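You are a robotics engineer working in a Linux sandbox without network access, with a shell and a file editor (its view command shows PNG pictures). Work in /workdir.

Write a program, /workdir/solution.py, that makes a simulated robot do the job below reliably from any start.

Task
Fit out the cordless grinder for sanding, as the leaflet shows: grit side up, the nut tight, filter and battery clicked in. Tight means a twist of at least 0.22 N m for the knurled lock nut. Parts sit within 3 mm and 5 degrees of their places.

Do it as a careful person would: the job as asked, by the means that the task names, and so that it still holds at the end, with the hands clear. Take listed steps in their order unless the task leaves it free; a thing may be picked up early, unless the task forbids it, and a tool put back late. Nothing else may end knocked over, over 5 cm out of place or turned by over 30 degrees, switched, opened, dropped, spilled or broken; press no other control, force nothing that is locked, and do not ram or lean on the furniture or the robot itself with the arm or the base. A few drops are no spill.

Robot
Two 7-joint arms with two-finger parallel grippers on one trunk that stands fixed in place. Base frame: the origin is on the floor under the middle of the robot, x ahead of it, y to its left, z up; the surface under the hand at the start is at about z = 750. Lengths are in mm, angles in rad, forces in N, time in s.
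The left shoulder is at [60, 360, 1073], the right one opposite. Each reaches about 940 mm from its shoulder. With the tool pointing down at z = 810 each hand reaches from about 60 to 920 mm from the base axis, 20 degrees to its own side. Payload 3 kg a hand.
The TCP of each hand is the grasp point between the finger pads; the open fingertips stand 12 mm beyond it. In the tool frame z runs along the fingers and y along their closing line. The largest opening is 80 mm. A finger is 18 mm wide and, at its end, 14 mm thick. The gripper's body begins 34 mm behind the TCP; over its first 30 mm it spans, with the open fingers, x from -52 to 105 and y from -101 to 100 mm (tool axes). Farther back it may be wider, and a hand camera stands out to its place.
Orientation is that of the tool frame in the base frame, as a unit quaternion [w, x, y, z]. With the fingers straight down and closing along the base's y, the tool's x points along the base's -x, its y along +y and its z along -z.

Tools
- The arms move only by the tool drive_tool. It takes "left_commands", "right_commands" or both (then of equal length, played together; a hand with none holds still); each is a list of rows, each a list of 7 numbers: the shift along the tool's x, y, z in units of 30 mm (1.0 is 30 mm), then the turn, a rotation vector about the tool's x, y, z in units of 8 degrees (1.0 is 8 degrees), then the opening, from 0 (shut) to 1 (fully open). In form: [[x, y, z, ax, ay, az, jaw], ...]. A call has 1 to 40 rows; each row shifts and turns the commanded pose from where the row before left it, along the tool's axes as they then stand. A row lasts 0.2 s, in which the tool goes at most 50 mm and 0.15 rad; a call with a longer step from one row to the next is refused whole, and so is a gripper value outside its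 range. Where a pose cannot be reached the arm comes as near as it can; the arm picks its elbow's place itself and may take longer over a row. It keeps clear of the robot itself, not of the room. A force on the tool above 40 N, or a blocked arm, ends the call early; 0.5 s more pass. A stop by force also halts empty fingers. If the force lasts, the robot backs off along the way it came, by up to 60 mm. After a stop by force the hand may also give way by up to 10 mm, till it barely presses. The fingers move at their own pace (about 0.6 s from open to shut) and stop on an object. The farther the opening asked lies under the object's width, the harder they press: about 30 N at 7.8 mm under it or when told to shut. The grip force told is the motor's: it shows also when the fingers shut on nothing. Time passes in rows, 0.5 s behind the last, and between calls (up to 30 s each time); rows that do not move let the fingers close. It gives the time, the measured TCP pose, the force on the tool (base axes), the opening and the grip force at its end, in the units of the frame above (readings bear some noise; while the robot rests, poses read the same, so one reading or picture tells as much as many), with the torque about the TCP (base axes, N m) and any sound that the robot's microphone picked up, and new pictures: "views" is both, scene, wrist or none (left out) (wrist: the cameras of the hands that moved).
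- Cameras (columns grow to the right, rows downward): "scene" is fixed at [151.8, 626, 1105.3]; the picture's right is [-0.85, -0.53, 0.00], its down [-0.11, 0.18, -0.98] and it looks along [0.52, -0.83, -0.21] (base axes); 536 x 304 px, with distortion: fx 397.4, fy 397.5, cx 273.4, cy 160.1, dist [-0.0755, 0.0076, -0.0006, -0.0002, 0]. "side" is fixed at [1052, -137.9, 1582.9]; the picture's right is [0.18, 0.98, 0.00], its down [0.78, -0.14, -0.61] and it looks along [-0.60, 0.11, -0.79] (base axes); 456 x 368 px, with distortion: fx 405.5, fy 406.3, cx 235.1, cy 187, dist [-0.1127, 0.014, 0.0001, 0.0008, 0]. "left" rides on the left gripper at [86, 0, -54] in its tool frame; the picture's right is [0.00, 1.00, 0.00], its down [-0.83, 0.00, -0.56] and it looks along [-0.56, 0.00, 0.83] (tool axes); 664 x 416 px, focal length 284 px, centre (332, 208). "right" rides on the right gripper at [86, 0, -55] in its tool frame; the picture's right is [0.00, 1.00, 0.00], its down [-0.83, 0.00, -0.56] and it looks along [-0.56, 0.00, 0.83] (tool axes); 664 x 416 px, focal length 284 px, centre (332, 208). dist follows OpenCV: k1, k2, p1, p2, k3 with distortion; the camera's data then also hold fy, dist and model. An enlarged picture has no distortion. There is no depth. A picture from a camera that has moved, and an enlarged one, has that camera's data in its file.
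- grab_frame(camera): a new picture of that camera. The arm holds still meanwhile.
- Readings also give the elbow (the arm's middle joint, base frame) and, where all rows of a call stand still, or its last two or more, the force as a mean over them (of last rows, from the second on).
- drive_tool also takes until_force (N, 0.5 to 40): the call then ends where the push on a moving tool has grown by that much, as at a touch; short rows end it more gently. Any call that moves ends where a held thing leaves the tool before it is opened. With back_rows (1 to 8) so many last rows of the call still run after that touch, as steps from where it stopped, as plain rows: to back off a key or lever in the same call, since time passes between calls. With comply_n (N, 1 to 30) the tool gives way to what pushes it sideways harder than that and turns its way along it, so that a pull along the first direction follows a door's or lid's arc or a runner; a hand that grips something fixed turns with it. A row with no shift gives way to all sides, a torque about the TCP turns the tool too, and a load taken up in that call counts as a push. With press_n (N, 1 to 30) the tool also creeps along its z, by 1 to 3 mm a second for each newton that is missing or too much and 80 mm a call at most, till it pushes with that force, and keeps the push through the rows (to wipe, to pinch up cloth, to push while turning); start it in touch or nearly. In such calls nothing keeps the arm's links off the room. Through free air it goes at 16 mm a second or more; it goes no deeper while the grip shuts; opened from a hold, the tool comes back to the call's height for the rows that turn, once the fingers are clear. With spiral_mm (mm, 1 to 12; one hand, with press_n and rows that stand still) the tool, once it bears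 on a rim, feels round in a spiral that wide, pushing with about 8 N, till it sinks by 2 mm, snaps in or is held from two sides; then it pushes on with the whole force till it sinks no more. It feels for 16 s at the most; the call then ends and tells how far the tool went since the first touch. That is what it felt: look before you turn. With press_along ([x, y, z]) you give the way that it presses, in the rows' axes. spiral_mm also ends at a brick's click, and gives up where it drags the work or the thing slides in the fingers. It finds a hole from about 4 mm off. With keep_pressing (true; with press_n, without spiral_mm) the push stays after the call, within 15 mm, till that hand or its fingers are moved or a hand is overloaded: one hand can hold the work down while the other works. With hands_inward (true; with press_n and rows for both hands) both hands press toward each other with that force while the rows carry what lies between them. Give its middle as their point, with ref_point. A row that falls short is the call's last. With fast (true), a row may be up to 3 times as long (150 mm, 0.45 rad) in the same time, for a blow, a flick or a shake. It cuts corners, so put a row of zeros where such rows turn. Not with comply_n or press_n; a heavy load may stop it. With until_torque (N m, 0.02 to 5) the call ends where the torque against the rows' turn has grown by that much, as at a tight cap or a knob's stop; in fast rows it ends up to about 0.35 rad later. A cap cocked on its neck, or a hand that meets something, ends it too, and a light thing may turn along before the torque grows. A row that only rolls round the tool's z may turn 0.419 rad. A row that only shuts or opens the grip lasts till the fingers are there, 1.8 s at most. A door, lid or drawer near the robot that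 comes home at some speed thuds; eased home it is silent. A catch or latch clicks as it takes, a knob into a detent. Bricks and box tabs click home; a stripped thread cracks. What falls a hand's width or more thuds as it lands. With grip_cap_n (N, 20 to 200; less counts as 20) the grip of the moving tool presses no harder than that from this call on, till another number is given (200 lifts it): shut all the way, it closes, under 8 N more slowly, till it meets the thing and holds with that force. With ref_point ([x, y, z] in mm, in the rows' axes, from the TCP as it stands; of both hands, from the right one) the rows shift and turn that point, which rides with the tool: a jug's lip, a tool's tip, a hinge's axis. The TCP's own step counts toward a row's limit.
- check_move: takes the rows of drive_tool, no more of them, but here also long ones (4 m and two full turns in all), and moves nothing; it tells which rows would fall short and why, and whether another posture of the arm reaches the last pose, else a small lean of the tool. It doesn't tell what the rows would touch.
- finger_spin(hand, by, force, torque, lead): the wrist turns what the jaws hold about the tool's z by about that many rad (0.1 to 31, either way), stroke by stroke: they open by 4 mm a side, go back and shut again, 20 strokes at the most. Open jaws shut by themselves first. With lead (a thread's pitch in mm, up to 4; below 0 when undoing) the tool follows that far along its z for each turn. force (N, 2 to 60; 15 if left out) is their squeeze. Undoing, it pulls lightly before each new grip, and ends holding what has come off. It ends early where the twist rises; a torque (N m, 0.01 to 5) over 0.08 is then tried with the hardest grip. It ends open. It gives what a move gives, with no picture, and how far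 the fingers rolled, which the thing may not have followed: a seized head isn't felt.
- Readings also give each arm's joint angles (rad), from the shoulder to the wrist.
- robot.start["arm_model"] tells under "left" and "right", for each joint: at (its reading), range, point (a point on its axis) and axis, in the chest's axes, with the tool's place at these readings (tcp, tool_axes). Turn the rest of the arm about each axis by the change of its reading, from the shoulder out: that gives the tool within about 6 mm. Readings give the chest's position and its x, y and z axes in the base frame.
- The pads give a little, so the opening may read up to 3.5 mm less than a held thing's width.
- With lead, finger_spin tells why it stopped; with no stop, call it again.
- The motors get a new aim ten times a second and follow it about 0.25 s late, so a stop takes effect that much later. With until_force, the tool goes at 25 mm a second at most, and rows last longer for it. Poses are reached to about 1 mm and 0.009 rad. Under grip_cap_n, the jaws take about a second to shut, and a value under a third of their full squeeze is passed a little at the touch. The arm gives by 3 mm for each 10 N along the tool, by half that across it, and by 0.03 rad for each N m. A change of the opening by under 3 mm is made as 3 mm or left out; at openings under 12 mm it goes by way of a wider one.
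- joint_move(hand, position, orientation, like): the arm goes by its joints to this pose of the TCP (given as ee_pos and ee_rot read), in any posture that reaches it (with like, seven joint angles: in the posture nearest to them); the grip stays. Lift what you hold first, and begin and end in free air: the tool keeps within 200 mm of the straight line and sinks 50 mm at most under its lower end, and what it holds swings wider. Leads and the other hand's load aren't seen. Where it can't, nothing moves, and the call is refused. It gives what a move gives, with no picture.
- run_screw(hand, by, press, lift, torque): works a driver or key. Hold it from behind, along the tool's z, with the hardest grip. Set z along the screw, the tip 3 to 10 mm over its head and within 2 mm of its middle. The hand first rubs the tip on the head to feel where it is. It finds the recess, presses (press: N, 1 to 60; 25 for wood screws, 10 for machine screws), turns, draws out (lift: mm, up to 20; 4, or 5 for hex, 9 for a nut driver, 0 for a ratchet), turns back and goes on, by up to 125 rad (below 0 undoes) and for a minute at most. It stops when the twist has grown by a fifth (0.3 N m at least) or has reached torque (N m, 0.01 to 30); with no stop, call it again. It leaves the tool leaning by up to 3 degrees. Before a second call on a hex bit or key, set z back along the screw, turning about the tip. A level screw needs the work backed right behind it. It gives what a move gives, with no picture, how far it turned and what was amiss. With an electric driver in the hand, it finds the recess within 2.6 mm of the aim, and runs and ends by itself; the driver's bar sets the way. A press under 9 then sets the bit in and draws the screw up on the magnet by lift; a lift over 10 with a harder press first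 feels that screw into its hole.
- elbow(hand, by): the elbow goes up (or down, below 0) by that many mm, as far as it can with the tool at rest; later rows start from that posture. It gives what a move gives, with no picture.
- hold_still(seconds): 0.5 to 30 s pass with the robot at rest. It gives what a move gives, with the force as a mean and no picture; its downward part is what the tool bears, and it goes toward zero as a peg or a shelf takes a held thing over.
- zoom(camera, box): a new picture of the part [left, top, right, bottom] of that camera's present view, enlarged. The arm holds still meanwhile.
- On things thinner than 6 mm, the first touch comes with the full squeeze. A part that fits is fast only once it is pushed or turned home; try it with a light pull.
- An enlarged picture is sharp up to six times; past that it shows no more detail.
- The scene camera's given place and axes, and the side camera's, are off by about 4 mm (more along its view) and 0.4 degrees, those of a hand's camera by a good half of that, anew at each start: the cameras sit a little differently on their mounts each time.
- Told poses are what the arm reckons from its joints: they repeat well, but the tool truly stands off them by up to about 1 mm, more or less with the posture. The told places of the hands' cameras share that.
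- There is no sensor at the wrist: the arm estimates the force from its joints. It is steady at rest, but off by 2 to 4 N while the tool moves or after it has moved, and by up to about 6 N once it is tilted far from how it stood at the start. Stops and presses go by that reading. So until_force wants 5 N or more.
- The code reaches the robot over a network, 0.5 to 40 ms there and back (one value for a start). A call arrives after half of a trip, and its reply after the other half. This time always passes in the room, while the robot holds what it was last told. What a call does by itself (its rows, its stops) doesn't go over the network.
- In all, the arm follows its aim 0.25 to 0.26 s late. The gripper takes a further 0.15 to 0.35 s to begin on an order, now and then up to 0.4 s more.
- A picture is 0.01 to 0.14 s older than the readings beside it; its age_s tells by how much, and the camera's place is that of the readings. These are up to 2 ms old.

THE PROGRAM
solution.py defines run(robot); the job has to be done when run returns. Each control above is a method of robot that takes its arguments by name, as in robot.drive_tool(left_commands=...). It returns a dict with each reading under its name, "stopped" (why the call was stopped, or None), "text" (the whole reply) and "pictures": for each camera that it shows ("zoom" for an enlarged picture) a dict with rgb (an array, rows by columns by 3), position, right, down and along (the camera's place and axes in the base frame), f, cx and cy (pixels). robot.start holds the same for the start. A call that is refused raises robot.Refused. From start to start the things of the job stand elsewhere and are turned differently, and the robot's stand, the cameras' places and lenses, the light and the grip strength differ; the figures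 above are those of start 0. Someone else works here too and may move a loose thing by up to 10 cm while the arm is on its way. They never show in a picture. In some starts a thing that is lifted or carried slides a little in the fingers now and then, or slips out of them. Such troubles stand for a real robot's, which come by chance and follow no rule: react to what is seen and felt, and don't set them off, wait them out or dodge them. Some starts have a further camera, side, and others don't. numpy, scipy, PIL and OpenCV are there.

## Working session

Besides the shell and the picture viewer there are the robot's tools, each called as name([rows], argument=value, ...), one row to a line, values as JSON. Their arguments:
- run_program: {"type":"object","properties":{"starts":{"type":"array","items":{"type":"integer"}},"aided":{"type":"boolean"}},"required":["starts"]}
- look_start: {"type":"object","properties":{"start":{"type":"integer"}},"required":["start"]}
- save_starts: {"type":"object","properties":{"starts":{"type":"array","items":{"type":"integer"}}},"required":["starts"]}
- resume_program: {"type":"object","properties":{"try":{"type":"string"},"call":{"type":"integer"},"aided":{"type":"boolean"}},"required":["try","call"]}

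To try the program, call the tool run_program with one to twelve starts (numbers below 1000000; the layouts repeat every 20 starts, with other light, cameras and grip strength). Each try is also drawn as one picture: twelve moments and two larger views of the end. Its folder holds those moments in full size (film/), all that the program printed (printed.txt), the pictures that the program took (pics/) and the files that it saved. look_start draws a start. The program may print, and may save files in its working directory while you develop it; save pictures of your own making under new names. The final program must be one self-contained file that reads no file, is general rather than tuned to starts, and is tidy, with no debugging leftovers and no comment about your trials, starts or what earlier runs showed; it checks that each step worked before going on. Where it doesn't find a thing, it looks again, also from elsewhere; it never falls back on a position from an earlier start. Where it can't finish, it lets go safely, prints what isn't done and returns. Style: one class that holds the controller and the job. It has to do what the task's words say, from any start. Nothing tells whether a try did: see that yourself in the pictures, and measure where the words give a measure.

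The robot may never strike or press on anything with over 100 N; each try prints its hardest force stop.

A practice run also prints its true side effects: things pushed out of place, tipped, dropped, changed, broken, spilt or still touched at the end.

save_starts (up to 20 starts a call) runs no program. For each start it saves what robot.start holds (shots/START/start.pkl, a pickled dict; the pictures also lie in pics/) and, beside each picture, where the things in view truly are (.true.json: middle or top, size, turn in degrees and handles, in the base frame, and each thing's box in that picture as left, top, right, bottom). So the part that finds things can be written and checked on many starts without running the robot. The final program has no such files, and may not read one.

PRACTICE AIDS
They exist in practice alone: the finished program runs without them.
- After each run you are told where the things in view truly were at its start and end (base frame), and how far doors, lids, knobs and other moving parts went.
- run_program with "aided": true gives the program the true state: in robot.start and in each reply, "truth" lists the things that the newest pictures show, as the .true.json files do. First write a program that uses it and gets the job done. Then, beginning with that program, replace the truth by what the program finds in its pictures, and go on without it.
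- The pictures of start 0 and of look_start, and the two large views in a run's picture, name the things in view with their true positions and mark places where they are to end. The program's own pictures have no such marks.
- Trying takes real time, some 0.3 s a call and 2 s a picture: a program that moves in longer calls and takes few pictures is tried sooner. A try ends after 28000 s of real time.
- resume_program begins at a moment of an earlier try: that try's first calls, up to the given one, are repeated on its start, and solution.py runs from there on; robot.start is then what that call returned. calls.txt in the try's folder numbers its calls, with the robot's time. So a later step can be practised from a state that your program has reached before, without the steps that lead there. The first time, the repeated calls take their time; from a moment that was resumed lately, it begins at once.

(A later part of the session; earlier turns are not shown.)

```bash
cd /workdir && cat src/c_vision.py
```

```text
# ---------------------------------------------------------------- pictures

def make_view(picture, tool, opening, offset=np.eye(4), mount=np.eye(4), white=200.0):
    """A picture with its camera; offset and mount are how far the arm and the camera stand off their told poses."""
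    told = frame(picture["position"], np.column_stack([picture[k] for k in ("right", "down", "along")]))
    camera = offset @ told @ mount
    rgb = np.asarray(picture["rgb"], np.float32)
    tone = cv2.GaussianBlur(np.sqrt(rgb + 10), (0, 0), 0.8)
    hsv = cv2.cvtColor(cv2.GaussianBlur(rgb / np.float32(white), (0, 0), 1.2), cv2.COLOR_RGB2HSV)
    return Record(rgb=rgb, tone=tone, hsv=hsv, camera=camera, eye=camera[:3, 3], f=picture["f"],
                  centre=np.array([picture["cx"], picture["cy"]]) - 0.5, size=np.array(rgb.shape[1::-1]),
                  grain=max(0.05, np.percentile(np.linalg.norm(np.diff(tone, axis=1), axis=2), 40)),
                  tool=tool, opening=opening)


def project(view, points):
    """Pixels of points, and the mm that one pixel spans there."""
    local = (points - view.eye) @ view.camera[:3, :3]
    scale = np.maximum(local[..., 2], 1.0) / view.f
    return local[..., :2] / scale[..., None] + view.centre, scale


def in_sight(view, points, things):
    """Which points lie in the picture with no finger and none of the (shape, pose) things before them."""
    pixels, _ = project(view, points)
    seen = ((pixels > 4) & (pixels < view.size - 5)).all(1)
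    for solids, pose in [(finger_solids(view.opening, 1.0), view.tool)] + [(s.solids, p) for s, p in things]:
        back = inverse(pose)
        seen[seen] = ~hidden(solids, apply(back, view.eye), apply(back, points[seen]))
    return seen


def sample(image, pixels):
    grid = pixels.astype(np.float32).reshape(len(pixels), -1, 2)
    values = cv2.remap(image, grid, None, cv2.INTER_LINEAR, borderMode=cv2.BORDER_REPLICATE)
    return values.reshape(pixels.shape[:-1] + image.shape[2:])


def picture_normals(view, across):
    """Normals in the picture of the edges whose planes of sight have these normals."""
    return unit((across @ view.camera[:3, :3])[..., :2])


def match_edges(view, points, across, reach):
    """For each model edge point, the plane of sight of the picture's edge within reach, and its strength."""
    pixels, scale = project(view, points)
    normal = picture_normals(view, across)
    span = np.maximum(reach / scale, 2.0)
    step = 0.5 if span.max() < 12 else 1.0
    steps = step * np.arange(-int(span.max() / step) - 3, int(span.max() / step) + 4)
    line = pixels[:, None] + steps[:, None] * normal[:, None]
    along = (normal[:, ::-1] * (1, -1))[:, None]
    profile = np.mean([sample(view.tone, line + k * along) for k in (-2.4, -1.2, 0, 1.2, 2.4)], 0)
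    slope = np.linalg.norm(np.gradient(profile, step, axis=1), axis=2) / view.grain
    before, here, after = slope[:, :-2], slope[:, 1:-1], slope[:, 2:]
    off = steps[1:-1] / span[:, None]
    merit = (here >= before) * (here > after) * (np.abs(off) < 1) * here / (here + 6) * np.exp(-off ** 2)
    pick = np.arange(len(points)), merit.argmax(1)
    bend = np.minimum(before[pick] - 2 * here[pick] + after[pick], -1e-6)
    shift = steps[1:-1][pick[1]] + step * np.clip(0.5 * (before[pick] - after[pick]) / bend, -0.5, 0.5)
    place = ((pixels - view.centre) * normal).sum(1) + shift
    planes = unit(np.column_stack([normal, -place / view.f])) @ view.camera[:3, :3].T
    return planes, np.clip((here[pick] - slope.min(1) - 0.8) / 2.5, 0, 1) * (merit[pick] > 0), scale


def visible_edges(thing, pose, view, others):
    eye = apply(inverse(pose), view.eye)
    points, across, rim = map(np.concatenate, zip(outline(thing.edges, eye), barrel_outline(thing.barrels, eye)))
    points, across = apply(pose, points), across @ pose[:3, :3].T
    seen = in_sight(view, points, [(thing, pose)] + others)
    return points[seen], across[seen], rim[seen]


def fit(thing, pose, views, others, slack, reaches=(4, 2.5, 1.5, 1, 0.7), edges=visible_edges, axes=np.eye(3)):
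    """Refine a pose so that the thing's edges lie on those in the views.

    slack is how far the pose is expected to be off: along the three axes and about them.
    Gives the pose, the share of the visible edges that were met, and how many were visible.
    """
    both = np.kron(np.eye(2), axes)
    firmness = both / np.r_[slack[:3], np.radians(slack[3:])] ** 2 @ both.T
    moved = np.zeros(6)
    for reach in reaches:
        found = []
        for view in views:
            points, across, rim = edges(thing, pose, view, others)
            if len(points):
                planes, strength, scale = match_edges(view, points, across, reach)
                found.append((apply(inverse(pose), points), planes, planes @ view.eye,
                              strength, scale, np.where(rim, 1.0, 0.4)))
        if not found:
            return Record(pose=pose, support=0.0, count=0)
        points, planes, levels, strength, scale, worth = map(np.concatenate, zip(*found))
        for _ in range(4):
            middle, placed = apply(pose, thing.middle), apply(pose, points)
            miss = (placed * planes).sum(1) - levels
            weight = strength * worth / (0.2 + 2 * scale ** 2)
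            weight /= (1 + (miss / np.maximum(reach / 2.5, scale)) ** 2) ** 2
            slope = np.hstack([planes, np.cross(placed - middle, planes)])
            step = -np.linalg.solve(slope.T * weight @ slope + firmness, slope.T * weight @ miss + firmness @ moved)
            pose = frame(step[:3]) @ about(middle, turn(step[3:], np.degrees(1))) @ pose
            moved += step
    met = np.sqrt(strength) * np.exp(-(miss / (thing.rough + scale)) ** 2)
    return Record(pose=pose, support=float(met @ worth / worth.sum()), count=len(met))


def edge_distances(view):
    """For each of eight edge directions, how many pixels each pixel lies from such an edge."""
    if not hasattr(view, "distances"):
        dx, dy = (cv2.Sobel(view.tone, -1, *order) / (8 * view.grain) for order in ((1, 0), (0, 1)))
        xx, xy, yy = (cv2.GaussianBlur((a * b).sum(2), (0, 0), 0.6) for a, b in ((dx, dx), (dx, dy), (dy, dy)))
        direction = np.arctan2(2 * xy, xx - yy) / 2
        strength = 20 * np.sqrt(np.hypot(xx - yy, 2 * xy))
        strength = np.maximum(strength - cv2.medianBlur(np.uint8(np.minimum(strength, 255)), 11), 0)
        edges = cv2.Canny((strength * np.cos(direction)).astype(np.int16),
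                          (strength * np.sin(direction)).astype(np.int16), 20, 50, L2gradient=True) > 0
        view.distances = np.array([
            cv2.distanceTransform(np.uint8(~(edges & (np.cos(2 * direction - k * np.pi / 4) > 0.7))), cv2.DIST_L2, 3)
            for k in range(8)])
        view.distances[:, [0, -1]] = view.distances[:, :, [0, -1]] = 99
    return view.distances


def edge_scores(view, edges, shifts, tolerance, most=90):
    """How well the model's edges lie on the picture's for each shift of them, from 0 to 1."""
    points, across, rim = (column[::len(column) // most + 1] for column in edges)
    if not len(points):
        return np.zeros(len(shifts))
    normal = picture_normals(view, across)
    kind = np.round(np.arctan2(normal[:, 1], normal[:, 0]) * 8 / np.pi).astype(int) % 8
    pixels, scale = project(view, points + shifts[:, None])
    column, row = np.moveaxis(np.clip(pixels + 0.5, 0, view.size - 1).astype(int), -1, 0)
    miss = np.minimum(edge_distances(view)[kind, row, column], 99) * scale
    worth = np.where(rim, 1.0, 0.5)
    return np.exp(-(miss / (tolerance + 0.5 * scale)) ** 2) @ worth / worth.sum()


def grid(reach, step, height=0):
    """Shifts on a square grid, on several levels if a height is given."""
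    side, levels = np.arange(-reach, reach + 0.01, step), np.arange(-height, height + 0.01, step)
    return np.stack(np.meshgrid(side, side, levels), -1).reshape(-1, 3)


def finger_edges(_thing, pose, view, _others):
    ends = FINGER_EDGES + view.opening / 2 * Y
    ends = apply(pose, np.vstack([ends, ends * (1, -1, 1)]))
    points = np.vstack([np.linspace(a, b, 16) for a, b in ends])
    across = unit(np.cross(np.repeat(ends[:, 1] - ends[:, 0], 16, axis=0), view.eye - points))
    return points, across, np.ones(len(points), bool)


def find_mount(view):
    """How far a hand's camera stands off its told pose, from where it sees the open fingers."""
    shifts = grid(8, 0.8, 8) @ view.tool[:3, :3].T
    scores = edge_scores(view, finger_edges(None, view.tool, view, None), shifts, 0.6)
    found = fit(Record(middle=np.zeros(3), rough=0.5), frame(shifts[scores.argmax()]) @ view.tool, [view], None,
                (3, 3, 3, 0.2, 0.2, 0.2), (1.2, 0.8, 0.6), finger_edges)
    return inverse(view.camera) @ view.tool @ inverse(found.pose) @ view.camera, found.support


def white_of(view):
    """The colour that the pale bench has in this view."""
    pixels = view.rgb[::3, ::3].reshape(-1, 3)
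    low, high = np.percentile(pixels.min(1), (88, 98))
    return np.median(pixels[(pixels.min(1) >= low) & (pixels.min(1) <= high)], axis=0)


def colour_share(colour, points, views, others):
    """The share of the points in sight that show the colour, or None if none is in sight."""
    hits = []
    for view in views:
        column, row = project(view, points[in_sight(view, points, others)])[0].round().astype(int).T
        hits += list(colour(view.hsv[row, column]))
    return float(np.mean(hits)) if hits else None


def contrast(thing, pose, view, others):
    """How much the thing's colour differs from that around it."""
    points, across, rim = visible_edges(thing, pose, view, others)
    inside = apply(pose, thing.skin)
    inside, around = inside[in_sight(view, inside, others)], (points + 4 * across)[rim]
    if not (len(inside) and len(around)):
        return 0.0
    inside, around = (sample(view.tone, project(view, group)[0]) for group in (inside, around))
    return np.median(np.linalg.norm(around - np.median(inside, axis=0), axis=1))


def share_in_sight(thing, pose, view, others):
    return in_sight(view, apply(pose, thing.skin), others).mean()


def rate(thing, found, views, others):
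    """Add to a fit its merit: edges met, in the right colours.  The disc's colour tells which face shows."""
    found.merit = found.support * min(1.0, found.count / 30)
    slant = angle(views[0].eye - found.pose[:3, 3], found.pose[:3, 2])
    if hasattr(thing, "colour") and not (thing.by_rim and 80 < slant < 100):
        skin = apply(found.pose, thing.skin)
        share = colour_share(thing.colour, skin, views, others) or 0
        if thing is DISC and share and (colour_share(GRIT, skin, views, others) > share / 2) != (slant < 90):
            found.pose = found.pose @ about(thing.middle, turn(X, 180))
        found.merit *= min(1.0, 0.3 + 1.4 * share)
        found.merit *= min(1.0, 0.5 + 0.8 * contrast(thing, found.pose, views[0], others))
    if hasattr(thing, "button"):
        facing = [v for v in views if angle(v.eye - found.pose[:3, 3], found.pose[:3, 1]) < 72]
        share = colour_share(ORANGE, apply(found.pose, thing.button), facing, others)
        found.merit *= 1.0 if share is None else 0.75 + 0.3 * share
    return found


def best_pose(thing, guesses, views, others, slack, tolerance, tries=6, axes=np.eye(3)):
    """Score (pose, shifts) guesses coarsely, refine the most promising ones and give the best."""
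    stride = len(thing.edges) // 250 * 2 + 1
    sparse = Record(edges=thing.edges[::stride], barrels=thing.barrels[::stride], solids=thing.solids)
    ranked = []
    for pose, shifts in guesses:
        scores = sum(edge_scores(view, visible_edges(sparse, pose, view, []), shifts, tolerance) for view in views)
        for _ in range(3):
            peak = shifts[scores.argmax()]
            ranked.append((scores.max(), frame(peak) @ pose))
            scores[np.abs(shifts - peak).max(1) < 1.5 * tolerance] = 0
    ranked.sort(key=lambda entry: -entry[0])
    reaches = np.geomspace(1.6 * tolerance, 0.7, 6)
    fits = [fit(thing, pose, views, others, slack, reaches, axes=axes) for _, pose in ranked[:tries]]
    return best(rate(thing, found, views, others) for found in fits)


def best(fits):
    return max(fits, key=lambda found: found.merit)


def polish(thing, found, views, others):
    """Try for a clearly better fit from the twins of a pose, and from poses that are turned a little either way."""
    turns = [about(thing.middle, turn(axis, degrees)) for degrees in (-16, 16, -8, 8, -8, 8)
             for axis in ((X, Y, Z) if thing.period else (X, Y))]
    for changes in [thing.twins, *([change] for change in turns), thing.twins]:
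        tries = [fit(thing, found.pose @ change, views, others, (5, 5, 3, 10, 10, 10), (5, 4, 3, 2, 1.5, 1, 0.7))
                 for change in changes]
        other = best([found] + [rate(thing, other, views, others) for other in tries])
        found = other if other.merit > found.merit + 0.03 else found
    return found


def settle_yaw(found, views, others):
    """The best of the guard's fits from poses turned about its axis, which only its few end edges tell apart."""
    return best(rate(GUARD, fit(GUARD, found.pose @ turn(Z, yaw), views, others, (1, 1, 1, 1, 1, 3), (1.5, 1, 0.7, 0.5)),
                     views, others) for yaw in np.arange(-10, 11, 2.5))


def find_kit(views):
    """The kit's pose, searched about the largest purple patch."""
    patches = []
    for view in views:
        mask = cv2.morphologyEx(np.uint8(PURPLE(view.hsv)), cv2.MORPH_OPEN, np.ones((3, 3)))
        _, _, stats, middles = cv2.connectedComponentsWithStats(cv2.dilate(mask, np.ones((7, 7))))
        for area, pixel in zip(stats[1:, 4], middles[1:]):
            ray = view.camera[:3, :3] @ np.r_[(pixel - view.centre) / view.f, 1]
            patches.append((area, view.eye + ray * (BENCH_Z + 18 + PURPLE_MIDDLE[2] - view.eye[2]) / ray[2]))
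    if not patches:
        return Record(merit=0.0)
    place = max(patches, key=lambda patch: patch[0])[1]
    guesses = [(frame(place) @ turn(Z, yaw) @ frame(-PURPLE_MIDDLE), grid(48, 4, 4)) for yaw in range(0, 360, 4)]
    return best_pose(KIT, guesses, views, [], (10, 10, 10, 0.05, 0.05, 5), 4, tries=3)


def relief(kit, things):
    """A function that tells how high the bench and the things on it are at points of the kit's frame."""
    def cell(points):
        x, y = (np.clip(points[..., i] / 3 + 200.5, 0, 449).astype(int) for i in (0, 1))
        return x, y

    heights = np.full((450, 450), -18, np.float32)
    for thing, pose in things:
        if not hasattr(thing, "fine_skin"):
            thing.fine_skin = np.vstack([surface_samples(solid, 3) for solid in thing.solids])
        points = apply(inverse(kit) @ pose, thing.fine_skin)
        np.maximum.at(heights, cell(points), np.float32(points[:, 2]))
    heights = cv2.morphologyEx(heights, cv2.MORPH_CLOSE, np.ones((3, 3)))
    return lambda points: heights[cell(points)]


def resting_guesses(thing, kit, ground, spot, reach, step):
    """The ways in which a part can lie near a spot of the kit's frame: leaning where that lowers it."""
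    skin = thing.skin[::len(thing.skin) // (900 if thing.by_rim else 300) * 2 + 1]
    around = ground(spot + grid(reach + np.ptp(skin, axis=0).max() / 2, 3))
    leans = FLAT + [turn(turn(Z, way)[:3, 0], lean) for lean in thing.leans if np.ptp(around) > 4
                    for way in range(0, 360, 15 if thing.by_rim else 45 if thing.period else 30)]
    flat = grid(reach, step)
    for rest, yaw in itertools.product(thing.rests, range(0, thing.period or 1, 15)):
        on_edge = not thing.period and abs(rest[2, 2]) < 0.5
        poses = frame(spot * (1, 1, 0)) @ (FLAT if on_edge else leans) @ turn(Z, yaw) @ rest @ frame(-thing.middle)
        heights = np.array([(ground(points + flat[:, None]) - points[:, 2]).max(1)
                            for points in (apply(pose, skin) for pose in poses)])
        lowest = heights <= np.minimum(heights.min(0) + (0 if thing.period else np.ptp(skin) / 20), heights[0] - 2)
        lowest[0] = True
        for pose, height, keep in zip(poses, heights, lowest):
            if keep.any():
                yield kit @ frame(height[keep].mean() * Z) @ pose, (
                    flat[keep] + (height[keep] - height[keep].mean())[:, None] * Z) @ kit[:3, :3].T


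def likely_spots(thing, kit, ground, view, others, most, near=None):
    """Spots of the kit's frame where the view shows the part's colour on nothing that is known."""
    cell, size = 4, np.ptp(thing.skin, axis=0)
    cells = np.stack(np.meshgrid(np.arange(-290, 230, cell), np.arange(-270, 550, cell), 0.0), -1)[:, :, 0]
    cells[..., 2] = ground(cells) + size.min() / 2 + 1
    points = apply(kit, cells.reshape(-1, 3))
    shown = in_sight(view, points, others)
    column, row = project(view, points[shown])[0].round().astype(int).T
    near_edges = (edge_distances(view)[:, row, column] < 0.6 * size.max()).mean(0)
    plan = np.uint8(15 * sample(view.tone, project(view, apply(kit, cells))[0]))
    behind = cv2.medianBlur(plan, int(1.3 * size.max() / cell) * 2 + 1)
    chance = np.minimum(np.linalg.norm(np.float32(plan) - behind, axis=2) / 20, 1).ravel() ** 2 * shown
    chance[shown] *= thing.colour(view.hsv[row, column]) * near_edges ** 2
    chance = cv2.GaussianBlur(chance.reshape(cells.shape[:2]), (0, 0), size.max() / 4.5 / cell)
    chance /= 1 + (np.maximum(distance(BOARD, cells * (1, 1, 0)), 0) / 160) ** 2
    if near is not None:
        chance /= np.sqrt(1 + ((cells - near)[..., :2] ** 2).sum(2) / 100 ** 2)
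    spots = []
    while len(spots) < most and chance.max() > 0.05:
        spots.append(cells.reshape(-1, 3)[chance.argmax()])
        chance[np.abs(cells - spots[-1])[..., :2].max(-1) < 34] = 0
    return spots


def find_resting(thing, kit, grounds, spot, views, others, reach, tries):
    """The best pose of a part that lies within reach of a spot."""
    step = 2 if np.ptp(thing.skin) < 50 else 4
    around = spot + grid(reach + np.ptp(thing.skin) / 2, 3)
    grounds = {ground(around).tobytes(): ground for ground in grounds}.values()
    guesses = (guess for ground in grounds for guess in resting_guesses(thing, kit, ground, spot, reach, step))
    found = best_pose(thing, guesses, views, others, (5, 5, 1.5, 1, 1, 10), 0.75 * step, tries)
    if room(apply(found.pose, thing.skin), others) < -4 or share_in_sight(thing, found.pose, views[0], others) < 0.6:
        found.merit *= 0.5
    return found
```

```bash
cd /workdir && cat src/d_plan.py && sed -n 1,330p src/e_job.py
```

```text
# ---------------------------------------------------------------- room and reach

SIDES = {"left": 1, "right": -1}
OTHER = {"left": "right", "right": "left"}
REST = {"left": [400, 390, 1150], "right": [400, -550, 1150]}
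REST_JOINTS = [0.0, -0.6, 0.0, 2.4, 0.0, 1.3, 0.0]
# The bench, and the room that the hand leaves to other people's things beside the board.
BENCH_TOP = box((-500, 450), (-300, 1200), (-60, -18))
BENCH = Record(solids=[BENCH_TOP, box(140, (482, 520), (-18, -13)), ring(52, (-18, 85), (-70, 585)),
                       box((-70, 300), (552, 1200), (-18, 56)), box((-110, 300), (660, 1200), (-18, 270))])
# Where to look for loose parts, where there is room for one on the board and on the bench,
# and where a flat one juts over the board's edge.
LOOKOUTS = [(20, 370, 0), (-20, -90, 0), (-60, 120, 0)]
SPARE_PLACES = [(-92, y, 0) for y in range(40, 350, 60)] + [
    (-30, 325, 0), (30, 325, 0), (90, 280, 0), (60, 260, 0), (-60, -160, 0), (0, -160, 0)]
BENCH_PLACES = [(-200, y, -18) for y in range(-100, 480, 40)]
EDGE_PLACES = [(-108, y, 0) for y in range(-140, 350, 40)] + [(x, -183, 0) for x in range(-70, 120, 30)]
SURE, LIKELY = 0.82, 0.6   # merits of a fit: enough to find a part, enough to confirm a known one
STAND_OFF = 45             # how far behind a grip the hand stops to look
SPARE = 14                 # how much wider than a part the fingers open about it
NEIGHBOURLY = 190          # how near a loose part may be in the way of a grip on another
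ATTEMPTS = 8
PITCH, TIGHT = 1.5, 0.3    # the spindle's thread, and the torque for the nut in N m
FREE_RUN = 2040            # how far the nut surely turns before it meets the disc
ROLL_RANGE = (-3.3, 1.7)   # where the wrist's last joint may stand, in rad
FEELERS = [(0, 0, 0)] + [apply(turn(Z, 137.5 * k), 0.55 * np.sqrt(k) * X) for k in range(1, 12)]


def room(points, things, limit=25.0):
    """The least distance from the points to the (shape, pose) things, up to a limit."""
    for thing, pose in things:
        local = apply(inverse(pose), points)
        low, high = local.min(0), local.max(0)
        for solid in thing.solids:
            reach = solid.half + max(limit, 0)
            if (low < solid.centre + reach).all() and (high > solid.centre - reach).all():
                near = local[local[:, 2] < solid.centre[2] + reach[2]]
                limit = min(limit, distance(solid, near).min())
    return limit


def drag_ends(start, radius, goals, floor, things):
    """Where a round part can be slid to in a straight line, so that it has less far to go to a goal; best first."""
    def squeeze(begin, ends):
        line = np.linspace(begin, ends, 40)
        free = [distance(solid, apply(inverse(pose), line)) for thing, pose in things for solid in thing.solids
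                if solid is not floor and solid is not BENCH_TOP]
        return np.maximum(radius - np.min(free, axis=(0, 1)), 0)

    def remaining(point):
        return (np.linalg.norm(goals - point, axis=1) + 10 * squeeze(point, goals)).min()

    ends = np.vstack([goals, [start + way * turn(Z, a)[:3, 0] for a in ALL_ROUND for way in (25, 50, 80, 120)]])
    ends = ends[(squeeze(start, ends) <= squeeze(start, start) + 1)
                & (np.abs(ends - floor.centre) < floor.half - 20)[:, :2].all(1)]
    gains = remaining(start) - np.array([remaining(end) + np.linalg.norm(end - start) / 2 for end in ends])
    return [ends[i] for i in np.argsort(-gains) if gains[i] > 8]


def arm_posture(hand, tool):
    """Roughly where the wrist's joints and the elbow stand for a tool pose, and the wrist's angles."""
    shoulder = np.array([60, 360 * SIDES[hand], 1073])
    along, wrist = tool[:3, 2], apply(tool, (0, 0, -207))
    joint = wrist
    for _ in range(3):
        span, line = np.linalg.norm(joint - shoulder), unit(joint - shoulder)
        ahead = np.clip((span ** 2 + 327 ** 2 - 393 ** 2) / (2 * span), -326, 326)
        elbow = shoulder + ahead * line + np.sqrt(327 ** 2 - ahead ** 2) * unit(Z - line[2] * line)
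        back = unit(np.cross(along, np.cross(elbow - wrist, along)))
        joint = wrist + 88 * back
    roll = SIDES[hand] * np.degrees(np.arctan2(back @ tool[:3, 1], back @ tool[:3, 0]))
    return Record(span=np.linalg.norm(joint - shoulder), roll=(roll + 225) % 360 - 225,
                  bend=np.degrees(np.arctan2((elbow - joint) @ back, (joint - elbow) @ along)),
                  twist=angle(np.cross(along, back), np.cross(elbow - shoulder, joint - elbow)),
                  links=np.array([wrist, wrist - 35 * along, joint, joint + 65 * np.cross(along, back),
                                  0.7 * joint + 0.3 * elbow, 0.35 * joint + 0.65 * elbow, elbow]))


def strain(hand, tool):
    """How awkward a tool pose is for an arm; infinite where it is out of reach."""
    arm = arm_posture(hand, tool)
    if not (250 < arm.span < 712 and -195 < arm.roll < 105 and -15 < arm.bend < 165 and arm.twist < 140):
        return np.inf
    return (max(0, arm.span - 660) / 10 + max(0, 25 - arm.bend) / 5 + max(0, arm.twist - 105) / 3
            + max(0, abs(arm.roll + 45) - 120) / 10 + abs(arm.roll) / 200)


def seats_of(part):
    """The poses in which a part sits rightly on the grinder, as targets that cost nothing."""
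    return [(part.seat @ turn(Z, yaw), 0) for yaw in range(0, 360, part.period or 15)]


def even_roll(hand, poses):
    """A way through the poses on which the wrist rolls evenly from its first angle to its last."""
    way = [poses[0]] + subdivide(poses, 120, 30)
    rolls = np.array([arm_posture(hand, pose).roll for pose in way])
    excess = rolls - np.linspace(rolls[0], rolls[-1], len(way))
    return [pose @ turn(Z, SIDES[hand] * degrees) for pose, degrees in zip(way, excess)]


def fingers_down(tool):
    return about(tool[:3, 3], swing(tool[:3, 2], -Z)) @ tool


def routes(hand, start, goal):
    """Groups of ways between two poses; a way has up to three legs: up, across and down.

    On later ones the fingers point down in between, which keeps the wrist off its stops.  The last are drawn by lot.
    """
    def route(between, rises):
        way = even_roll(hand, [frame(rise * Z) @ pose for pose, rise in zip([start, *between, goal], rises)])
        return [way[:1], way[1:], [goal]]

    half, dice = blend(start, goal, 0.5), np.random.default_rng(0)
    yield [[[goal]]]
    for back, between in itertools.product((0, 80), (
            [half], [fingers_down(half)], [fingers_down(start), fingers_down(goal)])):
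        heights = np.array([start, *between, goal])[:, 2, 3]
        yield (route(frame(-back * X) @ between, heights.max() + extra - heights) for extra in (0, 25, 50, 80, 120, 180))
    for size in np.repeat([100, 150, 200, 250], 4):
        yield (route([frame(dice.uniform(-0.7, 0.7, 3) * (size, size, 0)) @ blend(half, fingers_down(half), share)],
                     dice.uniform(0, size, 3)) for share in np.linspace(0, 1, 15))


def aim(target, way, lean, yaw):
    """The tool pose whose camera looks at a point from this far, leaning from straight down toward yaw."""
    upright = turn(Z, yaw) @ turn(Y, 34 - lean) @ DOWN
    return frame(target - apply(upright @ CAMERA, way * Z)) @ upright


class GrinderJob:
    """Drives the robot through the job.  A step that fails raises RuntimeError with the reason."""

    def __init__(self, robot):
        self.robot = robot
        self.reading = dict(robot.start)
        self.hand = "right"
        self.jaw = {hand: 80.0 for hand in SIDES}
        self.cameras = {hand: {} for hand in SIDES}
        self.lenses = {camera: (np.array(picture["rgb"].shape[1::-1]), picture["f"])
                       for camera, picture in robot.start["pictures"].items()}
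        self.kit = None
        self.watch = None  # the kit's pose as the other hand's camera sees it, while that looks on
        self.places = {}   # name of a part: its pose in the kit's frame
        self.lost = {}     # name of a part whose place is not known: where it was last, or None
        self.held = None   # part, hand, and the part's pose in that hand's tool frame
        self.fitted = []   # names of the parts that are on the grinder
        self.fast = []     # names of those that have clicked in or are tight
        self.sounds = ""   # what has been heard
        self.mishaps = []  # (hand, tool pose) that the hand has failed to get to

    # ------------------------------------------------------------ moving

    def call(self, control, **arguments):
        try:
            reply = getattr(self.robot, control)(**arguments)
        except self.robot.Refused as refusal:
            raise RuntimeError(f"{control} was refused: {refusal}") from refusal
        self.reading.update(reply)
        self.sounds += str(reply.get("heard", ""))
        if self.held and ("left the tool" in str(reply.get("stopped"))
                          or self.reading[self.held.hand + "_opening"] < self.held.width / 3):
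            part, tool, self.held = self.held.part, self.tool_of(self.held.hand), None
            self.lost[part.name] = apply(inverse(self.kit), tool[:3, 3])
            raise RuntimeError(f"the {part.name} slipped out of the fingers")
        return reply

    def tool_of(self, hand):
        w, x, y, z = self.reading[hand + "_ee_rot"]
        return frame(self.reading[hand + "_ee_pos"], Rotation.from_quat([x, y, z, w]).as_matrix())

    @property
    def tool(self):
        return self.tool_of(self.hand)

    @property
    def opening(self):
        return self.reading[self.hand + "_opening"]

    @property
    def other(self):
        return OTHER[self.hand]

    @property
    def loaded(self):
        return self.held is not None and self.held.hand == self.hand

    def rows(self, poses):
        """The commands that take the hand from each pose to the next."""
        steps = [inverse(a) @ b for a, b in zip(poses, poses[1:])]
        return {self.hand + "_commands":
                [np.r_[step[:3, 3] / 30, rotvec(step) / 8, self.jaw[self.hand] / 80].tolist() for step in steps]}

    def drive(self, *poses, step=40, turn_step=7.5, **options):
        """Go in straight lines through the poses."""
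        path = [self.tool] + subdivide([self.tool, *poses], step, turn_step)
        for first in range(0, len(path) - 1, 40):
            reply = self.call("drive_tool", **self.rows(path[first:first + 41]), **options)
            if reply["stopped"]:
                break
        return reply

    def mishap(self, goal, reason):
        """Note that the hand failed to get to a pose, and give the error to raise."""
        self.mishaps.append((self.hand, goal))
        return RuntimeError(reason)

    def effort(self, hand, tool):
        """The strain of a tool pose, and more where the hand has failed before."""
        return strain(hand, tool) + 15 * sum(hand == failed and all(np.less(gap(tool, goal), (100, 20)))
                                             for failed, goal in self.mishaps)

    def go(self, *poses, **options):
        """Go through the poses and make sure that the hand got to the last."""
        for way in (poses, poses[-1:]):
            stopped = self.drive(*way, **options)["stopped"]
            short, sweep = gap(self.tool, poses[-1])
            if not stopped and short < 3 and sweep < 2:
                return
            if stopped or short > 15:
                break
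        raise self.mishap(poses[-1], stopped or f"the {self.hand} hand fell short by {short:.0f} mm")

    def nudge(self, shift, **options):
        """Shift the hand slowly along the kit's axes."""
        return self.drive(frame(self.kit[:3, :3] @ shift) @ self.tool, step=0.6, **options)

    def grip(self, opening, **options):
        self.jaw[self.hand] = min(opening, 80)
        return self.drive(self.tool, self.tool, self.tool, **options)

    def things(self, but=None):
        """All that is known to stand about, as (shape, pose)."""
        fixed = [(KIT, self.kit), (LEAFLET, self.kit @ LEAFLET_POSE), (HAND, self.tool_of(self.other))]
        parts = [(part, self.kit @ self.places[part.name]) for part in PARTS if part.name in self.places]
        if self.held:
            parts.append((self.held.part, self.tool_of(self.held.hand) @ self.held.pose))
        return [(thing, pose) for thing, pose in fixed + parts if thing is not but]

    def loose_parts(self):
        return [part for part in PARTS if part.name in self.places and part.name not in self.fitted]

    def neighbours(self, part, within):
        """The loose parts near one, the nearest first."""
        ways = {other.name: gap(self.places[part.name], self.places[other.name])[0] for other in self.loose_parts()}
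        return sorted((other for other in PARTS if 0 < ways.get(other.name, 0) < within), key=lambda p: ways[p.name])

    def obstacles(self, but=None):
        return self.things(self.held.part if self.loaded else but) + [(BENCH, self.kit)]

    def body_room(self, hand, tool, but=None):
        """Free room about a hand's body and forearm."""
        things = [(thing, pose) for thing, pose in self.obstacles(but) if thing is not HAND or hand == self.hand]
        return min(room(apply(tool, HAND_SKIN), things), room(arm_posture(hand, tool).links, things, 85) - 60)

    def finger_room(self, tool, opening, but=None, skim=0):
        """Free room about the fingers, less their lowest skim mm."""
        points = apply(tool, finger_skin(opening))
        points[:, 2] = np.maximum(points[:, 2], points[:, 2].min() + skim)
        return room(points, self.obstacles(but))

    def room_at(self, tool):
        """Free room about the whole hand and what it holds."""
        free = min(self.body_room(self.hand, tool), self.finger_room(tool, max(self.opening, self.jaw[self.hand])))
        if self.loaded:
            free = min(free, room(apply(tool @ self.held.pose, self.held.part.skin), self.obstacles()))
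        return free

    def in_reach(self, poses):
        path = [self.tool] + subdivide([self.tool, *poses], 1000, 60)
        return "fall short" not in self.call("check_move", **self.rows(path))["text"]

    def follow_route(self, goal):
        """Go to a pose by a way on which nothing is touched, if there is one; with a wide berth if possible."""
        ends = [(pose, self.room_at(pose) - 1) for pose in (self.tool, goal)]

        def is_free(route):
            way = subdivide(sum(route, [self.tool]), 15, 8)
            needs = [min(berth, *(free + gap(pose, end)[0] / 10 for end, free in ends)) for pose in way]
            return (all(strain(self.hand, pose) < np.inf for pose in way[2:-2])
                    and all(self.room_at(pose) >= need for pose, need in zip(way, needs)))

        for berth in 15, 4:
            found = filter(None, (next(filter(is_free, group), None) for group in routes(self.hand, self.tool, goal)))
            for route in itertools.islice(found, 8):
                if self.in_reach(sum(route, [])):
                    for leg in route:
                        if max(gap(self.tool, leg[-1])) > 1:
                            self.go(*leg, step=25 if self.loaded else 40)
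                    return True
        return False

    def unwind(self):
        """Raise the hand into free air, and from there bring the arm to rest by its joints."""
        least = min(self.room_at(self.tool), 5) - 1
        for shift in (0 * Z, -50 * self.tool[:3, 2], -60 * X):
            aside = frame(shift) @ self.tool
            way = [self.tool, aside, frame(max(REST[self.hand][2] - aside[2, 3], 0) * Z) @ aside]
            if all(self.room_at(pose) > least for pose in subdivide(way, 15, 8)):
                self.drive(*way[1:], step=25)
                break
        if self.tool[2, 3] > 1080:
            self.call("joint_move", hand=self.hand, position=REST[self.hand], orientation=[0, 0, 1, 0],
                      like=REST_JOINTS)

    def travel(self, goal):
        """Go to a pose without touching anything; by way of the resting posture if the arm is in a tangle."""
        if self.room_at(goal) < -3:
            raise self.mishap(goal, f"there is no room for the {self.hand} hand")
        if not self.follow_route(goal):
            self.unwind()
            if not self.follow_route(goal):
                raise self.mishap(goal, f"no free way for the {self.hand} hand")

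    def park(self, hand):
        """Take a hand out of the way, with its arm in an easy posture."""
        self.hand = hand
        if np.linalg.norm(self.tool[:3, 3] - REST[hand]) > 20:
            self.travel(frame(REST[hand]) @ DOWN)
        if np.abs(self.reading[hand + "_joint angles"][2:5:2]).max() > 0.7:
            self.unwind()

    def use(self, hand):
        """Make a hand the working one, with the other one parked."""
        self.park(OTHER[hand])
        self.hand = hand

    # ------------------------------------------------------------ looking

    def picture(self, around=None, hand=None, offset=np.eye(4)):
        """A view from a hand, the working one if none is named, enlarged around the points if any are given."""
        hand = hand or self.hand
        if around is None:
            picture = self.call("grab_frame", camera=hand)["pictures"][hand]
        else:
            size, f = self.lenses[hand]
            local = apply(inverse(self.tool_of(hand) @ CAMERA), around)
            pixels = np.clip(f * local[:, :2] / np.maximum(local[:, 2:], 20) + size / 2, 0, size)
            half = size / 2 * np.clip(((np.ptp(pixels, axis=0) + 40) / size).max(), 0.2, 1)
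            middle = np.clip((pixels.min(0) + pixels.max(0)) / 2, half, size - half)
            corners = np.r_[middle - half, middle + half].round().astype(int).tolist()
            picture = self.call("zoom", camera=hand, box=corners)["pictures"]["zoom"]
        return make_view(picture, self.tool_of(hand), self.reading[hand + "_opening"], offset, **self.cameras[hand])

    def set_up(self):
        """Calibrate both hand cameras and find the grinder."""
        for x, y in ((540, 190), (470, 260), (580, 140)):
            views = []
            for self.hand, side in SIDES.items():
                self.go(frame((x, side * y, 1110)) @ turn(Y, 10) @ DOWN)
                view = self.picture()
                mount, support = find_mount(view)
                if support > 0.6 and not self.cameras[self.hand]:
                    self.cameras[self.hand] = {"mount": mount, "white": white_of(view)}
                views.append(self.picture())
            found = find_kit(views)
            if found.merit > 0.5 and all(self.cameras.values()):
                self.kit = found.pose
                self.places = {PAD.name: frame(PAD_POST), DISC.name: frame(DISC_POST)}
                self.lost = {part.name: None for part in PARTS if part.name not in self.places}
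                return
        raise RuntimeError("the grinder was not found")

    def sight_kit(self, *views):
        """Take a whole view and measure the kit's pose anew in it and in the given ones."""
        views, others = [self.picture(), *views], self.things(but=KIT)
        level = about(apply(self.tool, 30 * Z), swing(self.kit[:3, 2], Z)) @ self.kit
        found = fit(KIT, level, views, others, (2, 2, 1.5, 0.2, 0.2, 0.4))
        if found.support < 0.7 and found.count > 200:
            guesses = [(level @ turn(Z, yaw), grid(20, 2)) for yaw in range(-4, 5)]
            pushed = best_pose(KIT, guesses, views, others, (4, 4, 1.5, 0.2, 0.2, 1), 2.5, tries=3)
            if max(found.support, pushed.support) < 0.55:
                pushed = find_kit(views[:1])
            found = pushed if pushed.merit > max(found.support + 0.08, 0.55) else found
        if found.count > 150 and found.support < 0.38:
            raise RuntimeError("the grinder is no longer where it was")
        if found.count > 60 and found.support > 0.5:
            self.kit = found.pose
        return views[0]

    def sight_spindle(self, view, slack=(1.5, 1.5, 0.2)):
        """Shift the kit's pose to where a view shows the spindle: the grinder has play in its cradle."""
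        found = fit(SPINDLE, self.kit, [view], self.things(but=KIT), (*slack, 0.01, 0.01, 0.01), (2, 1.2, 0.8, 0.5))
        if found.support > 0.5 and found.count > 20:
            self.kit = found.pose

    def look_at(self, spot, way=330, facing=Z):
        """Bring a camera over a spot of the kit's frame, as nearly along a direction as it can, and give its view."""
        options = []
        for hand, lean, yaw in itertools.product(SIDES, (15, 25, 35, 45), (0, 30, 60)):
            pose = aim(apply(self.kit, spot), way, lean, -SIDES[hand] * yaw)
            free = min(self.body_room(hand, pose), self.finger_room(pose, 80))
            cost = self.effort(hand, pose) + yaw / 20 + (hand != self.hand) - 23 * abs((pose @ CAMERA)[:3, 2] @ facing)
            options.append(Record(hand=hand, pose=pose, merit=free - cost))
        self.use(best(options).hand)
        self.travel(best(options).pose)
        if self.opening < 75:
            self.grip(80)
        return self.sight_kit()

    def shows(self, view, part):
        return share_in_sight(part, self.kit @ self.places[part.name], view, self.things(but=part)) > 0.8

    def sight(self, part):
        """Measure a part anew in an enlarged picture, and tell whether it is still about its noted place."""
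        pose, others = self.kit @ self.places[part.name], self.things(but=part)
        views = [self.picture(apply(pose, part.skin))]
        found = best_pose(part, [(pose, grid(4, 1))], views, others, (4, 4, 1, 2, 2, 6), 1.5, tries=2)
        found = found if found.merit > 0.9 else polish(part, found, views, others)
        if found.merit > LIKELY:
            self.places[part.name] = inverse(self.kit) @ found.pose
        return found.merit > LIKELY

    def grounds(self, part):
        """What a lost part may lie on: one that has been elsewhere before may also lie on other parts."""
        parts = [(thing, pose) for thing, pose in self.things(but=part)
                 if hasattr(thing, "seat") and self.lost[part.name] is not None]
        return [relief(self.kit, [(KIT, self.kit), *more]) for more in (parts, [])]

    def examine(self, part, place):
        """Fit a lost part to an enlarged picture of a place, and note it as found if that leaves no doubt."""
        views, others = [self.picture(apply(self.kit @ place, part.skin))], self.things(but=part)
        found = find_resting(part, self.kit, self.grounds(part), apply(place, part.middle), views, others, 16, 12)
        found = polish(part, found, views, others)
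        place, slant = inverse(self.kit) @ found.pose, angle(views[0].eye - found.pose[:3, 3], found.pose[:3, 2])
        if found.merit > SURE and (part.period or not 70 < slant < 110):
            self.places[part.name] = place
            del self.lost[part.name]
        return Record(part=part, place=place, merit=found.merit)

    def search(self, part, view):
        """Search a view for a lost part, and give the fits that remain in doubt."""
        others, grounds, doubts = self.things(but=part), self.grounds(part), []
        count = 3 if part.period or part.by_rim else 10
        likely = likely_spots(part, self.kit, grounds[0], view, others, 3 * count, self.lost[part.name])
        for first in range(0, len(likely), count):
            rough = [find_resting(part, self.kit, grounds, spot, [view], others, 40 if part.by_rim else 24, 40 // count)
                     for spot in likely[first:first + count]]
            for guess in sorted(rough, key=lambda found: -found.merit)[:3]:
                if guess.merit > 0.5:
                    doubts.append(self.examine(part, inverse(self.kit) @ guess.pose))
                if part.name not in self.lost:
                    return []
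        return doubts

    def take_stock(self, view):
        """Check the loose parts that a view should show, search it for the lost ones, and give the doubtful fits."""
        for part in self.loose_parts():
            if self.shows(view, part) and not self.sight(part):
                self.lost[part.name] = self.places.pop(part.name)[:3, 3]
        return [doubt for part in sorted(PARTS, key=lambda part: -len(part.skin)) if part.name in self.lost
                for doubt in self.search(part, view)]

    def survey(self, near=None):
        """Look about, first near a point, till no part is lost; go close to what might be one."""
        spots, visited = np.array(LOOKOUTS, float), []
        if near is not None:
            close = near * (1, 1, 0) + np.array([(0, 0, 0), (-40, 90, 0), (-40, -90, 0)])
            spots = np.vstack([close, spots[np.linalg.norm(spots - near, axis=1).argsort()]])
        for number, spot in enumerate(np.vstack([spots, spots + (70, 45, 0), spots - (70, 45, 0)]), 1):
```

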